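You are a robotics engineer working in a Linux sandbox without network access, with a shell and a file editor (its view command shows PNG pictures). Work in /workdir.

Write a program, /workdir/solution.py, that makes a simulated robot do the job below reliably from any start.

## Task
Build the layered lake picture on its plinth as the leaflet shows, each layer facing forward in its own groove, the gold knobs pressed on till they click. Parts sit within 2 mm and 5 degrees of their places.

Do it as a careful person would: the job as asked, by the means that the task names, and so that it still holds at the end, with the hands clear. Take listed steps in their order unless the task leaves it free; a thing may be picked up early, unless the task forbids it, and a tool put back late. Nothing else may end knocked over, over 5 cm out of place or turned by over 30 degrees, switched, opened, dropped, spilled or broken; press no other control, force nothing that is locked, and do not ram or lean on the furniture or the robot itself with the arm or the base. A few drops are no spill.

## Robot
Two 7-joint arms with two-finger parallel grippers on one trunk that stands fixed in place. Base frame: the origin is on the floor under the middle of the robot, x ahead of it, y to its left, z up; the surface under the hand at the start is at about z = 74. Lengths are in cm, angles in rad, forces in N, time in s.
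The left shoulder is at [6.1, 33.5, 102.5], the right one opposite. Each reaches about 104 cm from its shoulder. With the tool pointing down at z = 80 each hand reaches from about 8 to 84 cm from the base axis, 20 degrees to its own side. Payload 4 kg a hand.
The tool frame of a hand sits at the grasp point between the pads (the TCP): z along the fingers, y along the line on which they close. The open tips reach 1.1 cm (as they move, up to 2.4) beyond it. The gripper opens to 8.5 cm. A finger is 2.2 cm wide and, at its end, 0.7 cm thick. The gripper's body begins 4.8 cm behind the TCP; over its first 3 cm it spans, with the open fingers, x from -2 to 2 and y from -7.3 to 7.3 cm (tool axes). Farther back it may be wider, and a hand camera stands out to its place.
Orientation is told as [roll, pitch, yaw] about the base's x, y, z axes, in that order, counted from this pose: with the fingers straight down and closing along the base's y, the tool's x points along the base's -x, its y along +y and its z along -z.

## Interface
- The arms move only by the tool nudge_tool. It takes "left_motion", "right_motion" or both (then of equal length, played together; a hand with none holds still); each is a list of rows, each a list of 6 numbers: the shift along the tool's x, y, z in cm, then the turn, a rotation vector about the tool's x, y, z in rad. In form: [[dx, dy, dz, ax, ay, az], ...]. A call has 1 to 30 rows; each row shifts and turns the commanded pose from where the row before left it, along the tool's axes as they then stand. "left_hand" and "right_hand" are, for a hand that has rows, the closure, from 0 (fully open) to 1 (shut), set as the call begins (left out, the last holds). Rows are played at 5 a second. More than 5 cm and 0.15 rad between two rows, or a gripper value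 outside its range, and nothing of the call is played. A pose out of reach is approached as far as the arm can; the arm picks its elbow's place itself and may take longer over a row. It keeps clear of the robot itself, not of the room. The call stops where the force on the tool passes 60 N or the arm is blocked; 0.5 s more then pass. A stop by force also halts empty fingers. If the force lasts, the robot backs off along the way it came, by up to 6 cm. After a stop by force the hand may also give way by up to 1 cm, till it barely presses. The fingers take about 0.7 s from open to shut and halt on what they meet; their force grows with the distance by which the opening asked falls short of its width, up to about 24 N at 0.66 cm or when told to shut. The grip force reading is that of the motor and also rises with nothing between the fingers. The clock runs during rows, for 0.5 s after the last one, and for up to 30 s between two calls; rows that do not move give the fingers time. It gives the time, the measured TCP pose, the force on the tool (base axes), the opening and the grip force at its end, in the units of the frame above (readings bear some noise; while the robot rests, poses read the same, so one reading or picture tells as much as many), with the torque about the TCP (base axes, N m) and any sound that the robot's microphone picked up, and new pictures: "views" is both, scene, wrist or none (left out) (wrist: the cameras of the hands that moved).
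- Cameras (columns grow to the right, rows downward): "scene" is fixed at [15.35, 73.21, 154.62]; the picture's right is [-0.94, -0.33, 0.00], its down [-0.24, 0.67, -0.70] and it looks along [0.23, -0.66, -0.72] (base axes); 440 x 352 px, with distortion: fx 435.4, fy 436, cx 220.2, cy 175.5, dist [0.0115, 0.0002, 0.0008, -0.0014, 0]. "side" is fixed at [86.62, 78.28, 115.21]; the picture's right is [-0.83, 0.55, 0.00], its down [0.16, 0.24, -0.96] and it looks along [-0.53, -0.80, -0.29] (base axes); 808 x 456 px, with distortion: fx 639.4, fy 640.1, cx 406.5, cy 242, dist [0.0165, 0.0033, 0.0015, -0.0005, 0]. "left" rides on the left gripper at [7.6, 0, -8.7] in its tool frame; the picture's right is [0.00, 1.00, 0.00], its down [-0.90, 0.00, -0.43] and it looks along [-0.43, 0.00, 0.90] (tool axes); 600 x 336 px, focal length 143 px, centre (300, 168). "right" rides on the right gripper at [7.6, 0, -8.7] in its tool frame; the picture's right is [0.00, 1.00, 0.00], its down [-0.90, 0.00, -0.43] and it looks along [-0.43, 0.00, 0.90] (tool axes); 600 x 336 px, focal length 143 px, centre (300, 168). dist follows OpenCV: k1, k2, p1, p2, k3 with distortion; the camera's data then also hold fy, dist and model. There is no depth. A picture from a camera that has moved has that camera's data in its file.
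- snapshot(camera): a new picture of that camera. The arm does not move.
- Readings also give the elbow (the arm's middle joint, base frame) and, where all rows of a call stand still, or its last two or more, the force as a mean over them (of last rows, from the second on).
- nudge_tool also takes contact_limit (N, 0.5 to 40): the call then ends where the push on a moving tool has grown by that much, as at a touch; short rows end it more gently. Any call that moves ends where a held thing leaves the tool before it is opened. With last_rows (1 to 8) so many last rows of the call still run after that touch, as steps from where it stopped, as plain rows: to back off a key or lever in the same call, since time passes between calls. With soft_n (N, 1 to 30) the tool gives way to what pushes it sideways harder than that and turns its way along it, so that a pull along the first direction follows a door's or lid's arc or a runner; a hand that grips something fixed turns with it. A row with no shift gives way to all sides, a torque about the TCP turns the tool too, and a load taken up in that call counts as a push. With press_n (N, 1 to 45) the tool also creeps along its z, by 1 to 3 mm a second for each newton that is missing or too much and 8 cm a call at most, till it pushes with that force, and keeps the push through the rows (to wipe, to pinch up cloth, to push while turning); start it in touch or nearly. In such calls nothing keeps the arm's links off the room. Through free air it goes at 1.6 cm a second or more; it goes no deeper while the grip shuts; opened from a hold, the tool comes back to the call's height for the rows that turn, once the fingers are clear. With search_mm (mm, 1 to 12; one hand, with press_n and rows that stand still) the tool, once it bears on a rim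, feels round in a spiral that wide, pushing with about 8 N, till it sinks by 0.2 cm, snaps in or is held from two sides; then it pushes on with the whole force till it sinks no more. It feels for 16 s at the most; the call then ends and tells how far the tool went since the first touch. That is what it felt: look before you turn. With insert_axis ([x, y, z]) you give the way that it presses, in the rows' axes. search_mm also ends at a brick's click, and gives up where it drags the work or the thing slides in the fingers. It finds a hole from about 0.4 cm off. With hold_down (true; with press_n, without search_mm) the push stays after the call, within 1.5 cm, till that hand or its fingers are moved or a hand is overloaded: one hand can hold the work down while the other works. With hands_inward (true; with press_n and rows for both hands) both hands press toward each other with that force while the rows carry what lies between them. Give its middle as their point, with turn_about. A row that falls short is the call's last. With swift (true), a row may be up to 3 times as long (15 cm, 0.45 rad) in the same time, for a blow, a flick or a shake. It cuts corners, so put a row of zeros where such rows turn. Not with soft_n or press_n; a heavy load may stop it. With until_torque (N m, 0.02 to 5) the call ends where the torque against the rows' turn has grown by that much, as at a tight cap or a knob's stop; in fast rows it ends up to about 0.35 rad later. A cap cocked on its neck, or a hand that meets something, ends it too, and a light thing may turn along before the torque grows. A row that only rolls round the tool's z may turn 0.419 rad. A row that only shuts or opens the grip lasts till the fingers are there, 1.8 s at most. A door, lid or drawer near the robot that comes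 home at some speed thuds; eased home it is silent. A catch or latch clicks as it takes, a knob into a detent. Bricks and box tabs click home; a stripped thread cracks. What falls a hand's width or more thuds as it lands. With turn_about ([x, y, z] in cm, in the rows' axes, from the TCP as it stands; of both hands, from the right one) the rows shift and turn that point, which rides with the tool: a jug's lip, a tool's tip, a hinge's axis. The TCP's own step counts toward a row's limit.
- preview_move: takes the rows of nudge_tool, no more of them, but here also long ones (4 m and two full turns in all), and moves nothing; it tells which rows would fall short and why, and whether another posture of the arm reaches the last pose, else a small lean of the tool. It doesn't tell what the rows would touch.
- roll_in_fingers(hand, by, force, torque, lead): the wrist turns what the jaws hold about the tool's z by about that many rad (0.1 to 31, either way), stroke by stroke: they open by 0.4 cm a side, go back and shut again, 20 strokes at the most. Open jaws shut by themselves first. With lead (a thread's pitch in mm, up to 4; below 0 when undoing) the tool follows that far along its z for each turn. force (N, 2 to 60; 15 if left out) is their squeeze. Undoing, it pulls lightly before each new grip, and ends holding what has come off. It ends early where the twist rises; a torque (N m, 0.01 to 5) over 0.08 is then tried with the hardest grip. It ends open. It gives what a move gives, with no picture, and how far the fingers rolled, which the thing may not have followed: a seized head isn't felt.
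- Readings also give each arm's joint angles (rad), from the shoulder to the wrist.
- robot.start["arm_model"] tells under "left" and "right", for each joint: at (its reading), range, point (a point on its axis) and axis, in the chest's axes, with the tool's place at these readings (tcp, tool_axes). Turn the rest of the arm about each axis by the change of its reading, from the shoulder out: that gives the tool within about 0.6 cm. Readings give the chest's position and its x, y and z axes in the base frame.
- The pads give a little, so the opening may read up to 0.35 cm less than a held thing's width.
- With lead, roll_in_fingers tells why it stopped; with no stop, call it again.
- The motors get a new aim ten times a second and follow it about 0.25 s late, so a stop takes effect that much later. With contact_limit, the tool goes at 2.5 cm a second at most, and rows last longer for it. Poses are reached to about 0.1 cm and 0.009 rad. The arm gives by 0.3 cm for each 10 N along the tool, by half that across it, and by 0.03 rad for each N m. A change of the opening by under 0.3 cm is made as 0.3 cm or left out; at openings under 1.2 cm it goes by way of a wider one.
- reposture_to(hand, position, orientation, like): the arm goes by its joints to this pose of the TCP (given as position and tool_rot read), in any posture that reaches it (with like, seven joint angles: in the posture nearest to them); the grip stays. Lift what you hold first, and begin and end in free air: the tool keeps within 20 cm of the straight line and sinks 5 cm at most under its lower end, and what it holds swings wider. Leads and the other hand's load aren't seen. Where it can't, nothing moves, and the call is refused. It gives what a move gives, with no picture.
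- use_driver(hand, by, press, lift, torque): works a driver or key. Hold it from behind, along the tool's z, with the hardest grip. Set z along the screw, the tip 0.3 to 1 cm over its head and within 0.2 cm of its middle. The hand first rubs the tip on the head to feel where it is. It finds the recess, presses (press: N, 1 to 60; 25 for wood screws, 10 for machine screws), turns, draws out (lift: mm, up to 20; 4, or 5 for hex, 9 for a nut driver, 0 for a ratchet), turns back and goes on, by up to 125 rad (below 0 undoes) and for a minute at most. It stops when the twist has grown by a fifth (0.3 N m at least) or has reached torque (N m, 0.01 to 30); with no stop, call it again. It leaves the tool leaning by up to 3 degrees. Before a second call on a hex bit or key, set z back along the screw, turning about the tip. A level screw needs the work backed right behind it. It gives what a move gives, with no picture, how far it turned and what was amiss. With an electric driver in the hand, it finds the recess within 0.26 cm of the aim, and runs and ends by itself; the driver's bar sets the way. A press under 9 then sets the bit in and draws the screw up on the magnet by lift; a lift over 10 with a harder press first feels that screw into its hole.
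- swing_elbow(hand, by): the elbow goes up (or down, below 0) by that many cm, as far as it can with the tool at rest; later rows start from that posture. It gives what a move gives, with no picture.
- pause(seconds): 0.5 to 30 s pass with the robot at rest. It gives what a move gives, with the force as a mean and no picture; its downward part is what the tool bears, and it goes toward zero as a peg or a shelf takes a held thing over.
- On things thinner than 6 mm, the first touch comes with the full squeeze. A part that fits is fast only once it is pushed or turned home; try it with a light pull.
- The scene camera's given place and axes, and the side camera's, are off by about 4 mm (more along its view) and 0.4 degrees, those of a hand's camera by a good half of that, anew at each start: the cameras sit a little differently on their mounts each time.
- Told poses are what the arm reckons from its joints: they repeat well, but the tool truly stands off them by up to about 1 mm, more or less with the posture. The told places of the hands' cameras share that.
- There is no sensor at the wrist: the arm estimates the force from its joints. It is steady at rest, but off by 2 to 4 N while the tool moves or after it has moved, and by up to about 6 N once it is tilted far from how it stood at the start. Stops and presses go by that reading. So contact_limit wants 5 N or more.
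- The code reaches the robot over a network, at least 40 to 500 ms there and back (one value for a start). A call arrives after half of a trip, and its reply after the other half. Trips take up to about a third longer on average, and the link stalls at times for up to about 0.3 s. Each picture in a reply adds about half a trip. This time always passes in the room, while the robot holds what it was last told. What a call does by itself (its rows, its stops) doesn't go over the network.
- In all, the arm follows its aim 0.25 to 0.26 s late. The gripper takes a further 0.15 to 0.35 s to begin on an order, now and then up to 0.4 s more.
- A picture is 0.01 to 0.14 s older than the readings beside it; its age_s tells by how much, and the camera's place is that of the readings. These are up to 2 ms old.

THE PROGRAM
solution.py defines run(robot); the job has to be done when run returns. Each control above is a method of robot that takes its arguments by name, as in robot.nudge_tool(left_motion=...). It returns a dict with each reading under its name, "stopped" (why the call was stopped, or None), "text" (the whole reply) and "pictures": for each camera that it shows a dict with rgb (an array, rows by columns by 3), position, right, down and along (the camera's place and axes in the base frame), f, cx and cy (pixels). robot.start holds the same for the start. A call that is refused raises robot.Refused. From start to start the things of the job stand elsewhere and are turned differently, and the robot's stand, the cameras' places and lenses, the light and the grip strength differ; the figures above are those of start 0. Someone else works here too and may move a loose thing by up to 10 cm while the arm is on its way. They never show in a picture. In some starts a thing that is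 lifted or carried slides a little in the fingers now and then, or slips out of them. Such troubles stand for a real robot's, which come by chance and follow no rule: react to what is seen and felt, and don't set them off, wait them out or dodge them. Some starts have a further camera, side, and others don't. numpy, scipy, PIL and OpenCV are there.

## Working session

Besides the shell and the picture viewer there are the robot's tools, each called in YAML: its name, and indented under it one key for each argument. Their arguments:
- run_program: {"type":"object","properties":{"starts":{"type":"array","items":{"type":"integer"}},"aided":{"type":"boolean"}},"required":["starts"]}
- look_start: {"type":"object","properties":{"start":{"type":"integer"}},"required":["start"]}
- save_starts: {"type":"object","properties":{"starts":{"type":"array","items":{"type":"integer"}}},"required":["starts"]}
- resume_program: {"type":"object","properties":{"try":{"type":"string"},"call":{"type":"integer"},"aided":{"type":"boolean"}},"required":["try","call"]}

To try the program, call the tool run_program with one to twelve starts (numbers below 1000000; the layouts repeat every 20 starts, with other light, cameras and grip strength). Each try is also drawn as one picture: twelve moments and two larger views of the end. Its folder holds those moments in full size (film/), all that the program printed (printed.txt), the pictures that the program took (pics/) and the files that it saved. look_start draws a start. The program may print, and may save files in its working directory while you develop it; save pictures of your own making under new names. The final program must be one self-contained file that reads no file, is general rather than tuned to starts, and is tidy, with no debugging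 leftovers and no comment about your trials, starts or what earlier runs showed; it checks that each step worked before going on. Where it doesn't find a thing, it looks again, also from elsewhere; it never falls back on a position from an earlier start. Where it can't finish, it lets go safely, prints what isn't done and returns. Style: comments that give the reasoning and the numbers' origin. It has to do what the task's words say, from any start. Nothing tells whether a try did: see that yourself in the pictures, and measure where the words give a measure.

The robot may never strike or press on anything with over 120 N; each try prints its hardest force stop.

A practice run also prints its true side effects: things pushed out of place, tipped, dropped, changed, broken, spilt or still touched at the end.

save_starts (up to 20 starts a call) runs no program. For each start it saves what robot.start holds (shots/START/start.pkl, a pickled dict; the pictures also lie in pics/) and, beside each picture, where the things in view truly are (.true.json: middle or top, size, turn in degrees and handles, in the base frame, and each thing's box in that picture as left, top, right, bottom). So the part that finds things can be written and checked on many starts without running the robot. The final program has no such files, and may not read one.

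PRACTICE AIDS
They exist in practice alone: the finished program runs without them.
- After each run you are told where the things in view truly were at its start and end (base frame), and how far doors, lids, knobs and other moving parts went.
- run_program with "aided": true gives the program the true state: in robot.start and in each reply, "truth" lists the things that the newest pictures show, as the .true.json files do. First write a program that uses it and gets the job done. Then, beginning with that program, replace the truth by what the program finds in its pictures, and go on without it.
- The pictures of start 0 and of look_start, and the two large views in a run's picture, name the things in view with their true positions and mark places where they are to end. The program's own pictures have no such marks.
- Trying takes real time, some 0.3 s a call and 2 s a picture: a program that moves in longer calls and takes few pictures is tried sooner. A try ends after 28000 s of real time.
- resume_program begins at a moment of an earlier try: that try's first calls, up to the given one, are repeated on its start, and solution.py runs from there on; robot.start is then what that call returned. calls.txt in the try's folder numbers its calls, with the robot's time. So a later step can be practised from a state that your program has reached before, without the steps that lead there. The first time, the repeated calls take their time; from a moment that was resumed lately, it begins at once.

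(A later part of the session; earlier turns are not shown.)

```bash
cd /workdir; cat src/e_plan.py src/f_small.py
```

```text
# ---------------------------------------------------------------- the table from above

TABLE = 74.0                    # its height, from the robot's description
BOARD = (14.0, 12.5, 0.8)       # half sizes and thickness of the two white boards
CELL = 0.3
GRID = np.stack(np.meshgrid(np.arange(10, 85, CELL), np.arange(-66, 54, CELL), indexing="ij"), -1)


def level(z):
    return np.concatenate([GRID, np.full(GRID.shape[:2] + (1,), float(z))], -1)


def footprint(pose, half_x, half_y):
    local = (GRID - pose.p[:2]) @ pose.R[:2, :2]
    return (np.abs(local) < [half_x, half_y]).all(-1)


def near(point, radius):
    return np.linalg.norm(GRID - point[:2], axis=-1) < radius


def plan(view, image, z):
    """A picture's values as they would lie on a level plane; nan where that isn't in sight."""
    pixels = view.pixels(level(z))
    tips = view.pixels(view.tool([1.1, 0, 2.7]))[1]
    values = view.sample(pixels, np.asarray(image, np.float32))
    values[~view.inside(pixels) | (pixels[..., 1] > tips)] = np.nan
    return values


def tint(rgb):
    """Log red over green, log blue over green, log green: light only shifts the last."""
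    logs = np.log(np.asarray(rgb, np.float32) + 4)
    return np.stack([logs[..., 0] - logs[..., 1], logs[..., 2] - logs[..., 1], logs[..., 1]], -1)


def table_tint(view):
    """The table's tint: the greener of the two big pale surfaces, table and boards."""
    seen = plan(view, tint(cv2.blur(view.rgb, (3, 3))), TABLE)[GRID[..., 0] > 20]
    seen = seen[(np.abs(seen[:, :2]) < 0.3).all(1) & (seen[:, 2] > 4.2)]
    if len(seen) < 1000:
        raise Trouble("the table isn't in sight")
    return np.median(seen[seen[:, 0] < np.percentile(seen[:, 0], 15) + 0.04], 0)


class Colours:
    """What a picture's pixels are made of, judged against the table's tint."""

    def __init__(self, rgb, table):
        self.base, self.tint = table, tint(rgb) - table
        self.red, self.blue, self.light = np.moveaxis(self.tint, -1, 0)
        self.glare = rgb[..., 1] > 228          # only a sunlit board is this bright; it loses its tint
        self.strength = np.hypot(self.red - 0.06, self.blue + 0.02)
        self.hue = np.degrees(np.arctan2(self.blue + 0.02, self.red - 0.06))

    def dyed(self, low, high, strength):
        return ((self.hue - low) % 360 < high - low) & (self.strength > strength)

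    @property
    def plain(self):                # bare table or board, in light or in shade
        return (self.strength < 0.15) & (self.light > -0.8)

    @property
    def table(self):
        return self.plain & (self.red < 0.04) & ~self.glare

    @property
    def wood(self):
        return self.dyed(-60, -25, 0.19)

    @property
    def teal(self):
        return (self.red < -0.05) & (np.abs(self.blue) < 0.25) & ((self.light < -0.15) | (self.blue - self.red > 0.2))


def search(score, inner, outer, yaws=np.arange(0, 180, 3), within=None):
    """The level pose at which a shape fits a score map best, and how well (1 at most).

    inner and outer are rectangles (x, y, half x, half y). The score should be 1 in the
    inner ones and -1 in what the outer ones add to them.
    """
    score = np.nan_to_num(score).astype(np.float32)
    size = int(max(np.hypot(abs(x) + a, abs(y) + b) for x, y, a, b in outer) / CELL) + 1
    steps = np.arange(-size, size + 1) * CELL
    offsets = np.stack(np.meshgrid(steps, steps, indexing="ij"), -1)
    within = np.ones(score.shape, bool) if within is None else within
    rows, columns = np.nonzero(within)
    crop = tuple(slice(max(0, i.min() - size), i.max() + size + 1) for i in (rows, columns))
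    best = (-np.inf,)
    for yaw in np.radians(yaws):
        local = offsets @ about_z(yaw)[:2, :2]

        def cover(rectangles):
            return np.max([np.clip((r[2:] - np.abs(local - r[:2])) / CELL + 0.5, 0, 1).prod(-1)
                           for r in np.array(rectangles)], 0)

        core = cover(inner)
        rim = np.maximum(cover(outer) - core, 0)
        kernel = (core / core.sum() - rim / rim.sum()) / 2
        fit = cv2.filter2D(score[crop], -1, kernel.astype(np.float32), borderType=cv2.BORDER_CONSTANT)
        fit[~within[crop]] = -1
        at = np.unravel_index(fit.argmax(), fit.shape)
        if fit[at] > best[0]:
            best = (float(fit[at]), GRID[crop][at], yaw)
    return flat(*best[1], TABLE, best[2]), best[0]


def agreed(maps):
    """The least of several maps, each counting only where it shows something."""
    return np.fmin.reduce(maps)


def find_plinth(views, near_to=None):
    """The plinth by its wooden top; which way it faces is left open."""
    score = agreed([plan(v, v.colours.wood * 1.0 - v.colours.plain, TABLE + PLINTH[2]) for v in views])
    pose, fit = search(score, [(0, 0, *PLINTH[:2])], [(0, 0, PLINTH[0] + 1.8, PLINTH[1] + 1.8)],
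                       within=None if near_to is None else near(near_to, 14))
    return pose.raised(PLINTH[2]), fit


def find_board(views, within):
    """A white board, with its long sides' axis as x. What stands on it counts for nothing."""
    score = agreed([plan(v, v.colours.plain * 1.0 - 2 * v.colours.table, TABLE + BOARD[2]) for v in views])
    pose, fit = search(score, [(0, 0, *BOARD[:2])], [(0, 0, BOARD[0] + 1.5, BOARD[1] + 1.5)], within=within)
    return pose.raised(BOARD[2]), fit


def find_sides(views, within):
    """Sides standing in their holders: a teal top, either side of the pin, over a dark column."""
    top = TABLE + PLINTH[2] + PANEL[2]
    maps = [np.nan_to_num(plan(v, ndimage.binary_dilation(v.colours.teal), top - 0.1)) for v in views]
    maps += [plan(v, ~v.colours.plain | (v.colours.light < -0.25), top - down) for v in views for down in (4, 8)]
    score, found = 2 * agreed(maps) - 1, []
    within = within & ndimage.binary_dilation(score > 0, iterations=8)
    while within.any() and len(found) < 2:
        pose, fit = search(score, [(0, s * 1.9, PANEL[0], 1.1) for s in (-1, 1)],
                           [(0, s * 2.5, PANEL[0] + 1.2, 1.7) for s in (-1, 1)], np.arange(0, 180, 3), within)
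        if fit < 0.35:
            break
        within &= ~near(pose.p, 5)
        pose = pose.raised(PLINTH[2])
        # The grooves are on the side where the ribs' wood shows beside the teal.
        ribs = np.array([[0.8, y, PANEL[2] - 0.1] for y in np.arange(-2.8, 2.9, 0.2) if abs(y) > 1])
        ways = [pose, pose * flat(0, 0, 0, np.pi)]
        reds = [sum(v.sample(v.pixels(way(ribs)), v.colours.red).mean() for v in views) for way in ways]
        note("  side", pose.p, "%.2f" % fit, np.array(reds))
        found.append(ways[int(np.argmax(reds))])
    return found


def find_plate(views, away):
    """The top plate by its wooden frame round a plain window."""
    score = agreed([plan(v, v.colours.wood * 1.0 - v.colours.plain, TABLE + 2.0) for v in views])
    (x, y, _), (a, b) = PLATE, WINDOW
    bars = [(0, s * (y + b) / 2, x, (y - b) / 2) for s in (-1, 1)]
    bars += [(s * (x + a) / 2, 0, (x - a) / 2, y) for s in (-1, 1)]
    return search(score, bars, [(0, 0, x + 1.2, y + 1.2)], within=~away)


def find_rack(views, slots, board):
    """The rack by the top edges of the layers that still stand in these slots (-3 to 3)."""
    top = TABLE + BOARD[2] + LAYER[2]
    score = 2 * agreed([plan(v, ~v.colours.plain, top - 0.1) for v in views]) - 1
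    # The layers stand along the board's short sides, their fronts toward the robot.
    yaw = np.degrees(board.yaw + np.pi / 2) % 180 - 180
    pose, fit = search(score, [(0, RACK_PITCH * k, LAYER[0], 0.25) for k in slots],
                       [(0, RACK_PITCH * k, LAYER[0] + 1.5, 1.3) for k in slots],
                       yaw + np.arange(-6, 6.1, 1.5), near(board.p, 1.8))
    return pose.raised(BOARD[2]), fit


def layer_tint(views, pose):
    """The tint of a layer's top bar, from the views that see it from aside."""
    samples = []
    for view in views:
        eye = pose.inv(view.camera.p)
        bar = pose([[x, np.sign(eye[1]) * LAYER[1], LAYER[2] - 0.45] for x in np.arange(-6, 6.1, 0.5)])
        seen = view.shows(bar)
        if seen.sum() > 8:
            samples.append((abs(eye[1]) / eye[2], np.median(view.sample(view.pixels(bar[seen]), view.colours.tint), 0)))
    if not samples:
        raise Trouble("a layer isn't in sight")
    return max(samples, key=lambda sample: sample[0])[1]


# ---------------------------------------------------------------- knobs and roses

def rings(profile, n=24):
    """Points on circles about the z axis, one circle for each (radius, height)."""
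    angle = np.arange(n) * 2 * np.pi / n
    return np.concatenate([np.c_[r * np.cos(angle), r * np.sin(angle), np.full(n, z)] for r, z in profile])


def along(axis, p=(0, 0, 0)):
    """A frame with this z axis and a level y axis."""
    heading, tilt = np.arctan2(axis[1], axis[0]), np.arccos(np.clip(axis[2], -1, 1))
    return Pose(p, about_z(heading) @ turn([0, tilt, 0]))


PEG = 1.3                                                 # the length of a rose's peg
LEVELS = TABLE + np.array([0, BOARD[2], PLINTH[2]])       # what a small part may rest on


class Knob:
    """A round part's frame lies at the end that goes first onto its seat; z runs to its top."""
    name, hues = "gold knob", (-95, -58)
    width, height = 1.9, 2.0            # between the pads; from end to end
    middle = 1.0                        # height of the coloured body's middle
    body = rings([(0.95, 0), (0.95, 1.7), (0.86, 1.91), (0.65, 2.0)])
    blur = np.full(len(body), 0.04)     # how far the outline may stray from these points
    peg, solid = None, body
    flank = (0.0, 1.8)                  # from where to where the pads can bear on it
    rests = (0, 90)                     # the ways in which it can safely be put down, the best first
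    tilts = (0, 90, 180)                # the ways in which it can rest on a level top


class PinkRose:
    name, hues = "pink rose", (0, 50)
    width, height, middle = 2.2, 2.6, 1.9
    body = rings([(0.88, 1.3), (1.15, 2.3), (0.6, 2.6)])
    blur = np.repeat([0.04, 0.15, 0.15], 24)        # the disc under the petals is truly round
    peg = rings([(0.29, 0), (0.29, 1.3)], 8)
    solid = np.r_[peg, rings([(0.88, 1.3), (1.1, 1.5), (1.1, 2.6)])]
    flank = (1.5, 2.6)
    rests = (62, 90, 114)                           # from 114 degrees it rolls over on its side
    tilts = (0, 62, 90, 180)


class GreenRose(PinkRose):
    name, hues = "green rose", (-100, -62)


class Outline:
    """The blob of a small part's colour round a point in a picture, enlarged for finer edges."""
    ZOOM = 3
    WAYS = rings([(1, 0)])[:, :2]

    def __init__(self, view, point, kind, table):
        self.view = view
        self.scale = self.ZOOM * view.f / view.camera.inv(point)[2]        # enlarged pixels per cm
        half = int(3.6 * self.scale)
        self.corner = view.pixels(point) - half / self.ZOOM
        steps = np.arange(2 * half + 1) / self.ZOOM
        self.colours = Colours(view.sample(self.corner + np.stack(np.meshgrid(steps, steps), -1)), table)
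        self.wood = self.colours.dyed(-62, -20, 0.16)
        dyed = ndimage.binary_opening(self.colours.dyed(*kind.hues, 0.24), iterations=2)
        blobs, _ = ndimage.label(ndimage.binary_closing(dyed, iterations=2))
        rows, columns = np.indices(blobs.shape)
        shares = np.bincount(blobs[np.hypot(rows - half, columns - half) < 1.6 * self.scale])
        shares[0] = 0
        self.mask = ndimage.binary_fill_holes(blobs == shares.argmax()) & (shares.max() > 0)
        self.area = self.mask.sum() / self.scale ** 2
        if self.mask.any():
            self.reach = (np.argwhere(self.mask)[:, ::-1] @ self.WAYS.T).max(0) + 0.5

    def pixels(self, points):
        return (self.view.pixels(points) - self.corner) * self.ZOOM

    def drawn(self, points):
        hull = cv2.convexHull(np.round(self.pixels(points) * 16).astype(np.int32))
        return cv2.fillConvexPoly(np.zeros(self.mask.shape, np.uint8), hull, 1, shift=4) > 0

    def equations(self, pose, kind):
        """For each way out of the blob: how a shift moves the model's outline, and how far it has to go."""
        world = pose(kind.body)
        reach = self.pixels(world) @ self.WAYS.T
        outermost = reach.argmax(0)
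        middle = pose([0, 0, kind.middle])
        slopes = (self.pixels(middle + 0.01 * np.eye(3)) - self.pixels(middle)) / 0.01
        return np.c_[self.WAYS @ slopes.T, self.reach - reach.max(0)] / (kind.blur[outermost, None] * self.scale)

    def mismatch(self, pose, kind):
        """The area (square cm) on which picture and model disagree, less what speaks for the model."""
        body = self.drawn(pose(kind.body))
        wrong = (body ^ self.mask).sum() / self.scale ** 2
        facing = unit(pose.p - self.view.camera.p) @ pose.R[:, 2]       # 1 if the lower end faces the camera
        if kind.peg is None:
            # A knob's hole is far darker than the face round it.
            hole, face = (np.median(self.view.sample(self.pixels(pose(rings([(r, 0)], 8))), self.colours.light))
                          for r in (0.12, 0.68))
            return wrong - 4 * max(facing - 0.1, 0) * (min(face - hole, 1.0) - 0.3)
        # A peg is a thin strip of wood; wood that goes on beside it is something else.
        free = ~body | (facing > 0)
        peg = self.drawn(pose(kind.peg)) & free
        beside = self.drawn(pose(kind.peg * [2.6, 2.6, 1])) & free & ~peg
        score = (peg & ~self.wood).sum() - (peg & self.wood).sum() + (beside & self.wood).sum()
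        return wrong + 2 * score / self.scale ** 2


def fit_small(outlines, kind, middle, axis):
    """The pose with this axis that fits the outlines best."""
    pose = along(axis, middle - kind.middle * axis)
    for _ in range(3):
        rows = np.concatenate([outline.equations(pose, kind) for outline in outlines])
        weight = 1 / np.sqrt(1 + (rows[:, 3:] / 2) ** 2)
        pose = pose.shifted(np.linalg.lstsq(rows[:, :3] * weight, rows[:, 3] * weight[:, 0], rcond=0.02)[0])
    return pose


def lowest(pose, kind):
    return pose(kind.solid)[:, 2].min()


def pose_small(outlines, kind, middle):
    """Try the ways in which the part can rest. Returns the best pose, its cost and its lead over any unlike one."""
    def trial(tilt, heading):
        pose = fit_small(outlines, kind, middle, tilted(tilt, heading))
        afloat = max(np.abs(LEVELS - lowest(pose, kind)).min() - 0.3, 0)
        return np.mean([outline.mismatch(pose, kind) for outline in outlines]) + 2 * afloat, tilt, heading, pose

    trials = [trial(tilt, heading) for tilt in kind.tilts for heading in range(0, 360 if 0 < tilt < 180 else 1, 15)]
    _, tilt, heading, _ = min(trials, key=lambda t: t[0])
    cost, _, _, pose = min((trial(tilt, heading + more) for more in range(-9, 10, 3)), key=lambda t: t[0])
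    rival = min(t[0] for t in trials if t[3].R[:, 2] @ pose.R[:, 2] < 0.5)
    return pose, cost, rival - cost


def goldness(outlines):
    """Above 0 for a knob, below for the green rose: their hues are close, but the knob is redder."""
    colours = np.concatenate([o.colours.tint[ndimage.binary_erosion(o.mask, iterations=5)] for o in outlines])
    bright = colours[colours[:, 2] >= np.median(colours[:, 2])]
    return np.median(bright[:, 0] + 0.2 * bright[:, 1]) - 0.11


def small_spots(view, kind, boxes, middle):
    """Where blobs of about this part's colour and size lie on the table, the likeliest first."""
    colours = view.colours
    blobs, _ = ndimage.label(ndimage.binary_opening(colours.dyed(*kind.hues, 0.25), np.ones((2, 2))))
    spots = []
    for number, window in enumerate(ndimage.find_objects(blobs), 1):
        pixels = np.argwhere(blobs[window] == number) + [window[0].start, window[1].start]
        pixel = pixels.mean(0)[::-1]
        if view.rays(pixel)[2] > -0.2:
            continue
        point = view.on_level(pixel, TABLE + 1.7)
        area = len(pixels) * (view.camera.inv(point)[2] / view.f) ** 2
        if 1.2 < area < 12 and len(pixels) > 0.35 * blobs[window].size and view.shows(point[None], boxes, 0)[0]:
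            red, blue, _ = np.median(colours.tint[tuple(pixels.T)], 0)
            gold = red + 0.2 * blue > 0.11
            other = kind is not PinkRose and gold != (kind is Knob)
            spots.append((np.linalg.norm(point[:2] - middle) + 25 * other, point))
    return [point for cost, point in sorted(spots, key=lambda spot: spot[0]) if cost < 75]


# ---------------------------------------------------------------- room for the gripper

def filled(low, high, spacing):
    """Points through a box and through its mirror image across the tool's y."""
    steps = [np.linspace(a, b, int(np.ceil((b - a) / spacing)) + 1) for a, b in zip(low, high)]
    points = np.stack(np.meshgrid(*steps), -1).reshape(-1, 3)
    return np.r_[points, points * [1, -1, 1]]


def finger_points(width, opening):
    """The pads and the links behind them, all the way from this opening to a part's width."""
    near, far, tip = width / 2 + 0.1, opening / 2, finger_reach(width)
    return np.r_[filled([-1.1, near, tip - 2], [1.1, far + 0.66, tip], 0.7),
                 filled([-0.7, far + 1.35, tip - 2], [0.7, far + 1.35, tip - 0.65], 0.7)]


# Linkage, body, camera, the box opposite it and the wrist, from the description and from pictures of the hand.
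BODY = np.r_[filled([-2, 0, -4.8], [2, 4.5, -1.3], 1.5), filled([-2, 0, -8.5], [2, 7.3, -4.8], 2),
             filled([4, 0, -11.5], [9.7, 4.5, -8.5], 2), filled([-5.6, 0, -12.5], [-4, 3, -8.5], 2),
             rings([(4.5, z) for z in (-8.5, -10.5, -13, -16)] + [(7, z) for z in range(-19, -38, -3)], 12)]


def hand_boxes(tool, width):
    """The same as boxes, and the fingers, for a hand that holds something this wide."""
    return [Box(tool, [-1.1, -width / 2 - 1.4, -1.3], [1.1, width / 2 + 1.4, finger_reach(width)]),
            Box(tool, [-2, -4.5, -4.8], [2, 4.5, -1.3]), Box(tool, [-2, -7.3, -8.5], [2, 7.3, -4.8]),
            Box(tool, [-5.6, -4.5, -17], [9.7, 4.5, -8.5]), Box(tool, [-7, -7, -38], [7, 7, -17])]


def clearance(points, boxes):
    return min(points[:, 2].min() - TABLE, *(box.distance(points).min() for box in boxes))


class Ground:
    """What the pictures show of the other loose things round a part, which lies within these points."""

    def __init__(self, views, points):
        self.maps = []
        for view in views:
            # 1 for bare ground, -1 for a thing, 0 for the part itself and for deep shade.
            colours = view.colours
            marks = np.float32(colours.strength < 0.15) * (colours.light > -1.6) - (colours.strength > 0.2)
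            own = cv2.convexHull(np.round(view.pixels(points)).astype(np.int32))
            self.maps.append((view, cv2.fillConvexPoly(marks, own, 0)))

    def occupied(self, points):
        """How many points may lie in a thing: no picture shows bare ground behind them, and some show a thing."""
        points = points[points[:, 2] < TABLE + 3.5]
        bare, thing = np.zeros((2, len(points)), bool)
        for view, marks in self.maps if len(points) else []:
            pixels = view.pixels(points)
            seen = view.sample(pixels[:, None], marks)[:, 0] * view.inside(pixels)
            bare |= seen > 0.5
            thing |= seen < -0.5
        return (thing & ~bare).sum()


def round_grips(kind, lean):
    """Tool poses in a round part's frame at this lean, each with its flaw: the less it holds, the more."""
    tip, grips = finger_reach(kind.width), []
    flank = np.linspace([0, 0, kind.flank[0]], [0, 0, kind.flank[1]], 20)
    for across in (0, 0.4, -0.4, 0.8, -0.8):
        for depth in np.arange(-0.3, 1.7, 0.15):
            grip = hand_down(flank.mean(0), 0, lean) * Pose([across, 0, depth - tip])
            local = grip.inv(flank)
            held = np.ptp(kind.flank) * ((np.abs(local[:, 0]) < 1.1) & (local[:, 2] < tip)).mean()
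            if held > 0.55:
                grips.append((2 * (np.ptp(kind.flank) - held) - depth + abs(across), grip))
    return sorted(grips, key=lambda grip: grip[0])


def end_grips(yaw):
    """A lying knob can also be taken by its two ends, though only to be laid down elsewhere."""
    middle = Pose([0, 0, Knob.middle], turn([0, np.pi / 2, 0]) @ about_z(yaw + np.pi / 2))
    return sorted(((1.5 - depth + abs(across), middle * Pose([across, 0, depth - finger_reach(Knob.height)]))
                   for depth in (0.7, 0.3) for across in (0, 0.4, -0.4, 0.8, -0.8)), key=lambda grip: grip[0])


def self_clear(tool):
    """Whether the wrist, 31 cm behind the TCP, stays well off the robot's trunk."""
    return tool([0, 0, -31])[0] > 17


def tilted(tilt, heading):
    """The direction that is tilted from the vertical by so many degrees, toward a heading."""
    return about_z(np.radians(heading)) @ turn([0, np.radians(tilt), 0]) @ UP


def tilt_of(pose):
    return np.degrees(np.arccos(np.clip(pose.R[2, 2], -1, 1)))


def seen_shift(hand, view, kind, pose):
    """How far a small part is seen from this pose, across the line of sight; None if it isn't seen."""
    middle = pose([0, 0, kind.middle])
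    outline = Outline(view, middle, kind, hand.table)
    return fit_small([outline], kind, middle, pose.R[:, 2]).p - pose.p if outline.area > 1 else None


def pattern(spacing, radius):
    """Level shifts on a honeycomb, the nearest first."""
    steps = np.arange(-8, 9)
    points = [spacing * np.array([i + j / 2, j * np.sqrt(3) / 2, 0]) for i in steps for j in steps]
    return sorted((p for p in points if np.linalg.norm(p) < radius), key=lambda p: np.hypot(p[0], 1.3 * p[1]))
```

```bash
cd /workdir; sed -n 1,270p src/m_builder.py
```

```text
# ---------------------------------------------------------------- the job

TOP = TABLE + PLINTH[2] + PANEL[2]      # of the sides' panels, once they stand in the plinth
CLEAR = TOP + 6.5                       # TCP height at which empty fingers pass over pins and knobs
WALL = 42.0                             # a wall may stand this far to the right of the frame board's middle


def camera_over(point, z, yaw):
    """The tool pose, fingers down, that puts the camera at height z over the point."""
    pose = hand_down([0, 0, 0], yaw)
    return pose.shifted([point[0], point[1], z] - pose.R @ MOUNT.p)


def refine(views, pose, edges, spread, reaches=(6, 3, 1.5), boxes=None):
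    """Fit a thing's pose to the pictures; spread is its expected error along and about its axes."""
    fit = Fit(views, lambda x: [(v.camera, pose.moved(x)) for v in views], edges, np.zeros(6),
              np.maximum(spread, 1e-4), reaches, boxes)
    return pose.moved(fit.x), fit


def slid_in_pads(view, held, edges, height, shift, least=0.03):
    """A part that slides may also turn, about its point at this height, and move across by about shift.

    Returns its pose in the tool's frame. Under 0.03 rad a picture is no surer of the turn than the grip was.
    """
    pivot = Pose(held([0, 0, height]))

    def slid(x):
        return pivot.moved([x[0], 0, 0, 0, x[1], 0]) * pivot.inv * held

    fit = Fit([view], lambda x: [(view.camera, view.tool * slid(x))], edges, [0, 0], [shift, 0.1], (14, 4, 2))
    note("  slid", view.index, "%.2f %.1f" % (fit.x[0], np.degrees(fit.x[1])), fit.count, fit.sought)
    return slid(fit.x * [1, abs(fit.x[1]) > least]) if fit.share > 0.7 else held


class Builder:
    def __init__(self, robot):
        self.right, self.left = Hand(robot, "right"), Hand(robot, "left")
        self.parked, self.calibrated = set(), set()
        self.active = self.right        # the hand at work
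        self.plinth = self.board = self.rack_board = self.rack_pose = None
        self.built = []                 # (pose, low, high) of what stands on the plinth, in its frame
        self.marks = []                 # (pose, edges) of those things that help to measure it
        self.spare = []                 # the box of the side that still stands on its board
        self.rack = {}                  # the slot of each layer that isn't built in yet
        self.rack_sure = False          # whether the rack was last found where it was expected
        self.last = None                # where the step's side, layer or plate was last known to be
        self.astray = False             # whether it has to be sought
        self.crowns = []                # (seat, height) of the knobs and roses in their places
        self.overview, self.emptied = None, []      # the last high picture, and spots cleared since
        self.misses = []                # tool poses at which a knob or rose could not be gripped
        self.passed_on = []             # places at which one was left to the other hand
        self.leaflet_x = None

    # ---- hands

    def park(self, hand):
        """Out to its own side, clear of the other arm and of the work."""
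        if hand not in self.parked:
            shoulder = hand.chain.points[1]
            place = [shoulder[0] + 36, shoulder[1] + np.copysign(18, shoulder[1]), TOP + 19]
            place[1] = max(place[1], hand.chain.wall + 13)          # the camera stands out by 10 cm
            hand.travel(self.easiest(hand, [hand_down(place, k * np.pi / 4) for k in range(8)]), CLEAR + 4)
            self.parked.add(hand)

    def other(self, hand):
        return self.left if hand is self.right else self.right

    def use(self, hand):
        self.park(self.other(hand))
        self.parked.discard(hand)
        self.active = hand
        if hand not in self.calibrated and self.plinth:
            self.calibrate(hand)

    @staticmethod
    def effort(hand, poses):
        """How far the last joint has to turn, and the tool to lean, to pass these poses; inf if out of reach."""
        postures = [hand.chain.posture(pose, margin=0.25) for pose in poses]
        if any(q is None for q in postures):
            return np.inf
        rolls = np.array([hand.q[6] + hand.q[2]] + [q[6] for q in postures])
        awkward = 4 * np.maximum(np.abs(rolls[1:]) - 2.2, 0).sum() + 30 * any(q[2] for q in postures)
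        return np.abs(np.diff(rolls)).sum() + awkward + 100 * max(1 + pose.R[2, 2] for pose in poses)

    def easiest(self, hand, options, poses=lambda option: [option], extra=0.0):
        efforts = np.array([self.effort(hand, poses(option)) for option in options]) + extra
        if not options or efforts.min() == np.inf:
            raise Awkward("out of the %s hand's reach" % hand.side)
        return options[int(efforts.argmin())]

    def fits(self, hand, kind, grip, seats):
        """Whether the hand can bring a part to a seat in this grip, from the height at which it is measured."""
        return any(self.effort(hand, [(self.plinth * seat * grip.pose).raised(z) for z in (0, kind.rise)]) < np.inf for seat in seats)

    def easiest_grip(self, hand, kind, part, seats):
        """The tool's pose on a part, and the width, of the grip that best suits its place and one of its seats."""
        ways = list(product(kind.usual[:kind.plain], seats))
        grip, _ = self.easiest(hand, ways, lambda way: [part * way[0].pose, self.plinth * way[1] * way[0].pose],
                               [grip.flaw + 50 * (not self.fits(hand, kind, grip, [seat])) for grip, seat in ways])
        return grip.pose, grip.width

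    def look_down(self, hand, point, z, yaws=np.arange(8) * np.pi / 4):
        """A picture from over the point; from lower down if the arm can't hold the camera so high."""
        poses = [camera_over(point, z, yaw) for yaw in yaws]
        poses = [pose.at_height(min(pose.p[2], hand.chain.ceiling(pose) - 1)) for pose in poses]
        lowest = min(z + MOUNT.p[2], max(pose.p[2] for pose in poses)) - 3
        hand.travel(self.easiest(hand, [pose for pose in poses if pose.p[2] > max(lowest, CLEAR - 2)]), hand.safe)
        return hand.look()

    # ---- the plinth

    def boxes(self, view, load=None):
        """What hides the plinth; a load is (pose in the tool's frame, low, high)."""
        boxes = [Box(self.plinth * pose, low, high) for pose, low, high in self.built]
        return boxes + ([Box(view.tool * load[0], *load[1:])] if load else [])

    def top_marks(self, view, pose):
        return [e.placed(place) for place, more in self.marks for e in more(view, pose * place)]

    def edges(self, view, pose):
        return plinth_edges(view, pose) + self.top_marks(view, pose)

    def track_plinth(self, *views, load=None):
        """Measure the plinth where it was last seen. False if it isn't there any more."""
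        pose, fit = refine(views, self.plinth, self.edges, [0.5, 0.5, 0.05, 0, 0, 0.05],
                           boxes=lambda view: self.boxes(view, load))
        note("  plinth", views[-1].index, fit.x[:3], "%.2f" % np.degrees(fit.x[5]), fit.error[:2], fit.count, fit.sought)
        if fit.share < 0.55 or fit.error[:2].max() > 0.1:
            return False
        self.plinth = pose.at_height(TABLE + PLINTH[2])
        return True

    def seek_plinth(self, hand):
        """Look for the plinth from high up, then measure it from nearer."""
        for shift in ([0, 0], [-6, -8], [-6, 8]):
            view = self.look_down(hand, self.plinth.p[:2] + shift, TOP + 27)
            pose, fit = find_plinth([view], self.plinth.p)
            last = self.plinth
            self.plinth = pose * flat(0, 0, 0, np.pi * (abs(wrap(pose.yaw - last.yaw)) > np.pi / 2))
            note("  sought plinth", pose.p, fit)
            if fit > 0.25 and self.track_plinth(view):
                return
            self.plinth = last
        raise Trouble("the plinth isn't to be seen")

    def face_plinth(self, view):
        """Settle which way the plinth faces: its dark slots lie toward the back."""
        spots = np.array([[s * SLOT[0], y, -0.2] for s in (-1, 1) for y in np.arange(1.4, 3.1, 0.2)])
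        ways = [self.plinth, self.plinth * flat(0, 0, 0, np.pi)]
        self.plinth = min(ways, key=lambda way: view.sample(view.pixels(way(spots)), view.colours.light).mean())

    def calibrate(self, hand):
        """Find how the camera sits on its mount, from three turns of the hand over the plinth."""
        for _ in range(3):
            away = self.plinth.p - hand.chain.points[0]
            yaws = np.arctan2(away[1], away[0]) - np.radians([70, 180, 290])
            views = []
            for yaw in yaws[::-1 if (hand.q[6] + hand.q[2]) < 0 else 1]:
                hand.travel(camera_over(self.plinth.p, TOP + 15.5, yaw), CLEAR)
                views.append(hand.look())
                if len(views) == 1 and not self.built:
                    self.plinth, _ = find_plinth(views, self.plinth.p)
                    self.face_plinth(views[0])
            guess = self.plinth
            # The mount is said to be off by about 3 mm and 0.3 degrees.
            fit = Fit(views, lambda x: [(v.told.moved(x[:6]), guess.moved(np.r_[x[6:9], 0, 0, x[9]])) for v in views],
                      self.edges, np.zeros(10), [0.3] * 3 + [0.005] * 3 + [1, 1, 0.02, 0.1], (7, 4, 2, 1.5), self.boxes)
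            note("cal", hand.side, MOUNT.R @ fit.x[:3], np.degrees(fit.x[3:6]), fit.x[6:9], fit.count, fit.sought)
            if fit.share > 0.75:
                hand.fix = Pose().moved(fit.x[:6])
                self.plinth = guess.moved(np.r_[fit.x[6:9], 0, 0, fit.x[9]])
                self.plinth.p[2] = TABLE + PLINTH[2]
                self.calibrated.add(hand)
                return
            self.seek_plinth(hand)
        raise Trouble("the %s camera could not be calibrated" % hand.side)

    def survey(self, hand):
        """Find the plinth and the two boards from high over the middle of the table."""
        for place in ([40, -4], [48, -14], [32, 4]):
            view = self.look_down(hand, place, TOP + 35, [0, -np.pi])
            plinth, plinth_fit = find_plinth([view])
            plate, plate_fit = find_plate([view], footprint(plinth, 10, 6.4))
            board, board_fit = find_board([view], near(plate.p, 14))
            rack, rack_fit = find_board([view], ~near(board.p, 25))
            note("survey", plinth.p, plinth_fit, plate.p, plate_fit, board.p, board_fit, rack.p, rack_fit)
            if min(plinth_fit, plate_fit) > 0.45 and min(board_fit, rack_fit) > 0.3:
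                self.plinth, self.board, self.rack_board = plinth, board, rack
                self.rack_pose = rack * flat(0, 0, 0, np.pi / 2)
                self.leaflet_x = board.p[0] + 16
                self.right.chain.wall = board.p[1] - WALL
                return
        raise Trouble("the plinth and the two boards aren't all to be seen")

    def hover(self, hand, pose_for, *load):
        """Carry a part to pose_for(plinth), and look from there; follow the plinth if it has moved."""
        for _ in range(3):
            hand.travel(pose_for(self.plinth), hand.safe)
            view = hand.look()
            if self.track_plinth(view, load=load):
                return view
            self.seek_plinth(hand)
        raise Trouble("the plinth can't be measured")

    # ---- the sides

    def board_views(self, hand, board):
        """Two pictures from over a board, and the board in them."""
        for _ in range(2):
            views = [self.look_down(hand, board.p[:2] + [6 * s, 1.5 * s], TOP + 27, [-np.pi / 2, np.pi / 2]) for s in (-1, 1)]
            found, fit = find_board(views, near(board.p, 14))
            note("  board", found.p, np.degrees(found.yaw), fit)
            if fit < 0.3:
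                raise Trouble("a board isn't to be seen")
            moved, board = np.linalg.norm(found.p - board.p), found
            if moved < 3:
                break
        return views, board

    def take_side(self, hand, kind, slots):
        self.last = self.board
        views, self.board = self.board_views(hand, self.board)
        sides = find_sides(views, footprint(self.board, *BOARD[:2]))
        if not sides:
            raise Trouble("no side stands on the board")
        side, *others = sorted(sides, key=lambda side: np.linalg.norm(side.p - self.plinth.p))
        self.spare = [Box(other, *SIDE_BOX) for other in others]
        grip, width = self.easiest_grip(hand, kind, side, slots)
        end_on = self.easiest(hand, [way.pose for way in kind.usual[:2]], lambda look: [side * look, side * grip])
        for good in (0.75, 0.65, 0.55):         # a doubtful fit has to come out the same again
            hand.travel((side * end_on).raised(6), CLEAR, min(width + 2, 7.4))
            view = hand.look()
            side, fit = refine([view], side, side_edges, [0.4, 0.4, 0.05, 0.003, 0.003, 0.08])
            note("side seen", view.index, fit.x[:3], np.degrees(fit.x[3:]), fit.count, fit.sought)
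            if fit.share < 0.45:
                break
            if fit.share > good and (good == 0.75 or np.abs(fit.x[:2]).max() < 0.15):
                return self.take(hand, side, grip, width)
        raise Trouble("the side isn't where it was")

    def take(self, hand, part, grip, width, frail=False):
        """Come down on a part and grip it. Returns its pose in the tool's frame."""
        goal = part * grip
        hand.travel(goal.raised(np.clip(hand.aim.p[2] - goal.p[2], 3.5, 6)), hand.aim.p[2])
        return self.close_on(hand, part, grip, width, frail=frail)

    @staticmethod
    def close_on(hand, part, grip, width, slack=0.0, frail=False):
        """Go straight on to a part and grip it; the tips may meet the ground up to slack before they are there."""
        start, goal, opening = hand.aim, part * grip, hand.width
        if hand.advance(goal, 0.5, 8):
            if np.linalg.norm(hand.pose.p - goal.p) > slack:
                hand.move(start)
                raise Trouble("the fingers met something on their way")
            # They stay on it with about 5 N, for all that they reach further as they shut.
            hand.play([hand.aim * Pose([0, 0, finger_reach(opening) - finger_reach(width) + 0.15])])
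        got = hand.pinch(width) if frail else hand.grip(0)
        note("  gripped %.2f %.0f N" % (got, hand.reply[hand.side + "_gripper_force"]), goal.inv(hand.pose.p))
        if abs(got - width) > 0.08 + 0.08 * width:
            hand.grip(opening)
            hand.move(start)
            raise Trouble("the fingers closed to %.2f cm, not %.2f" % (got, width))
        hand.origin = goal, opening
        # The pads turn and centre the part; only its place along them stays as it was seen.
        held = hand.look().tool.inv * part
        hand.held = Pose(np.array([1, 0, 1]) * held.p + [0, grip.inv.p[1], 0], grip.inv.R)
        return hand.held
```

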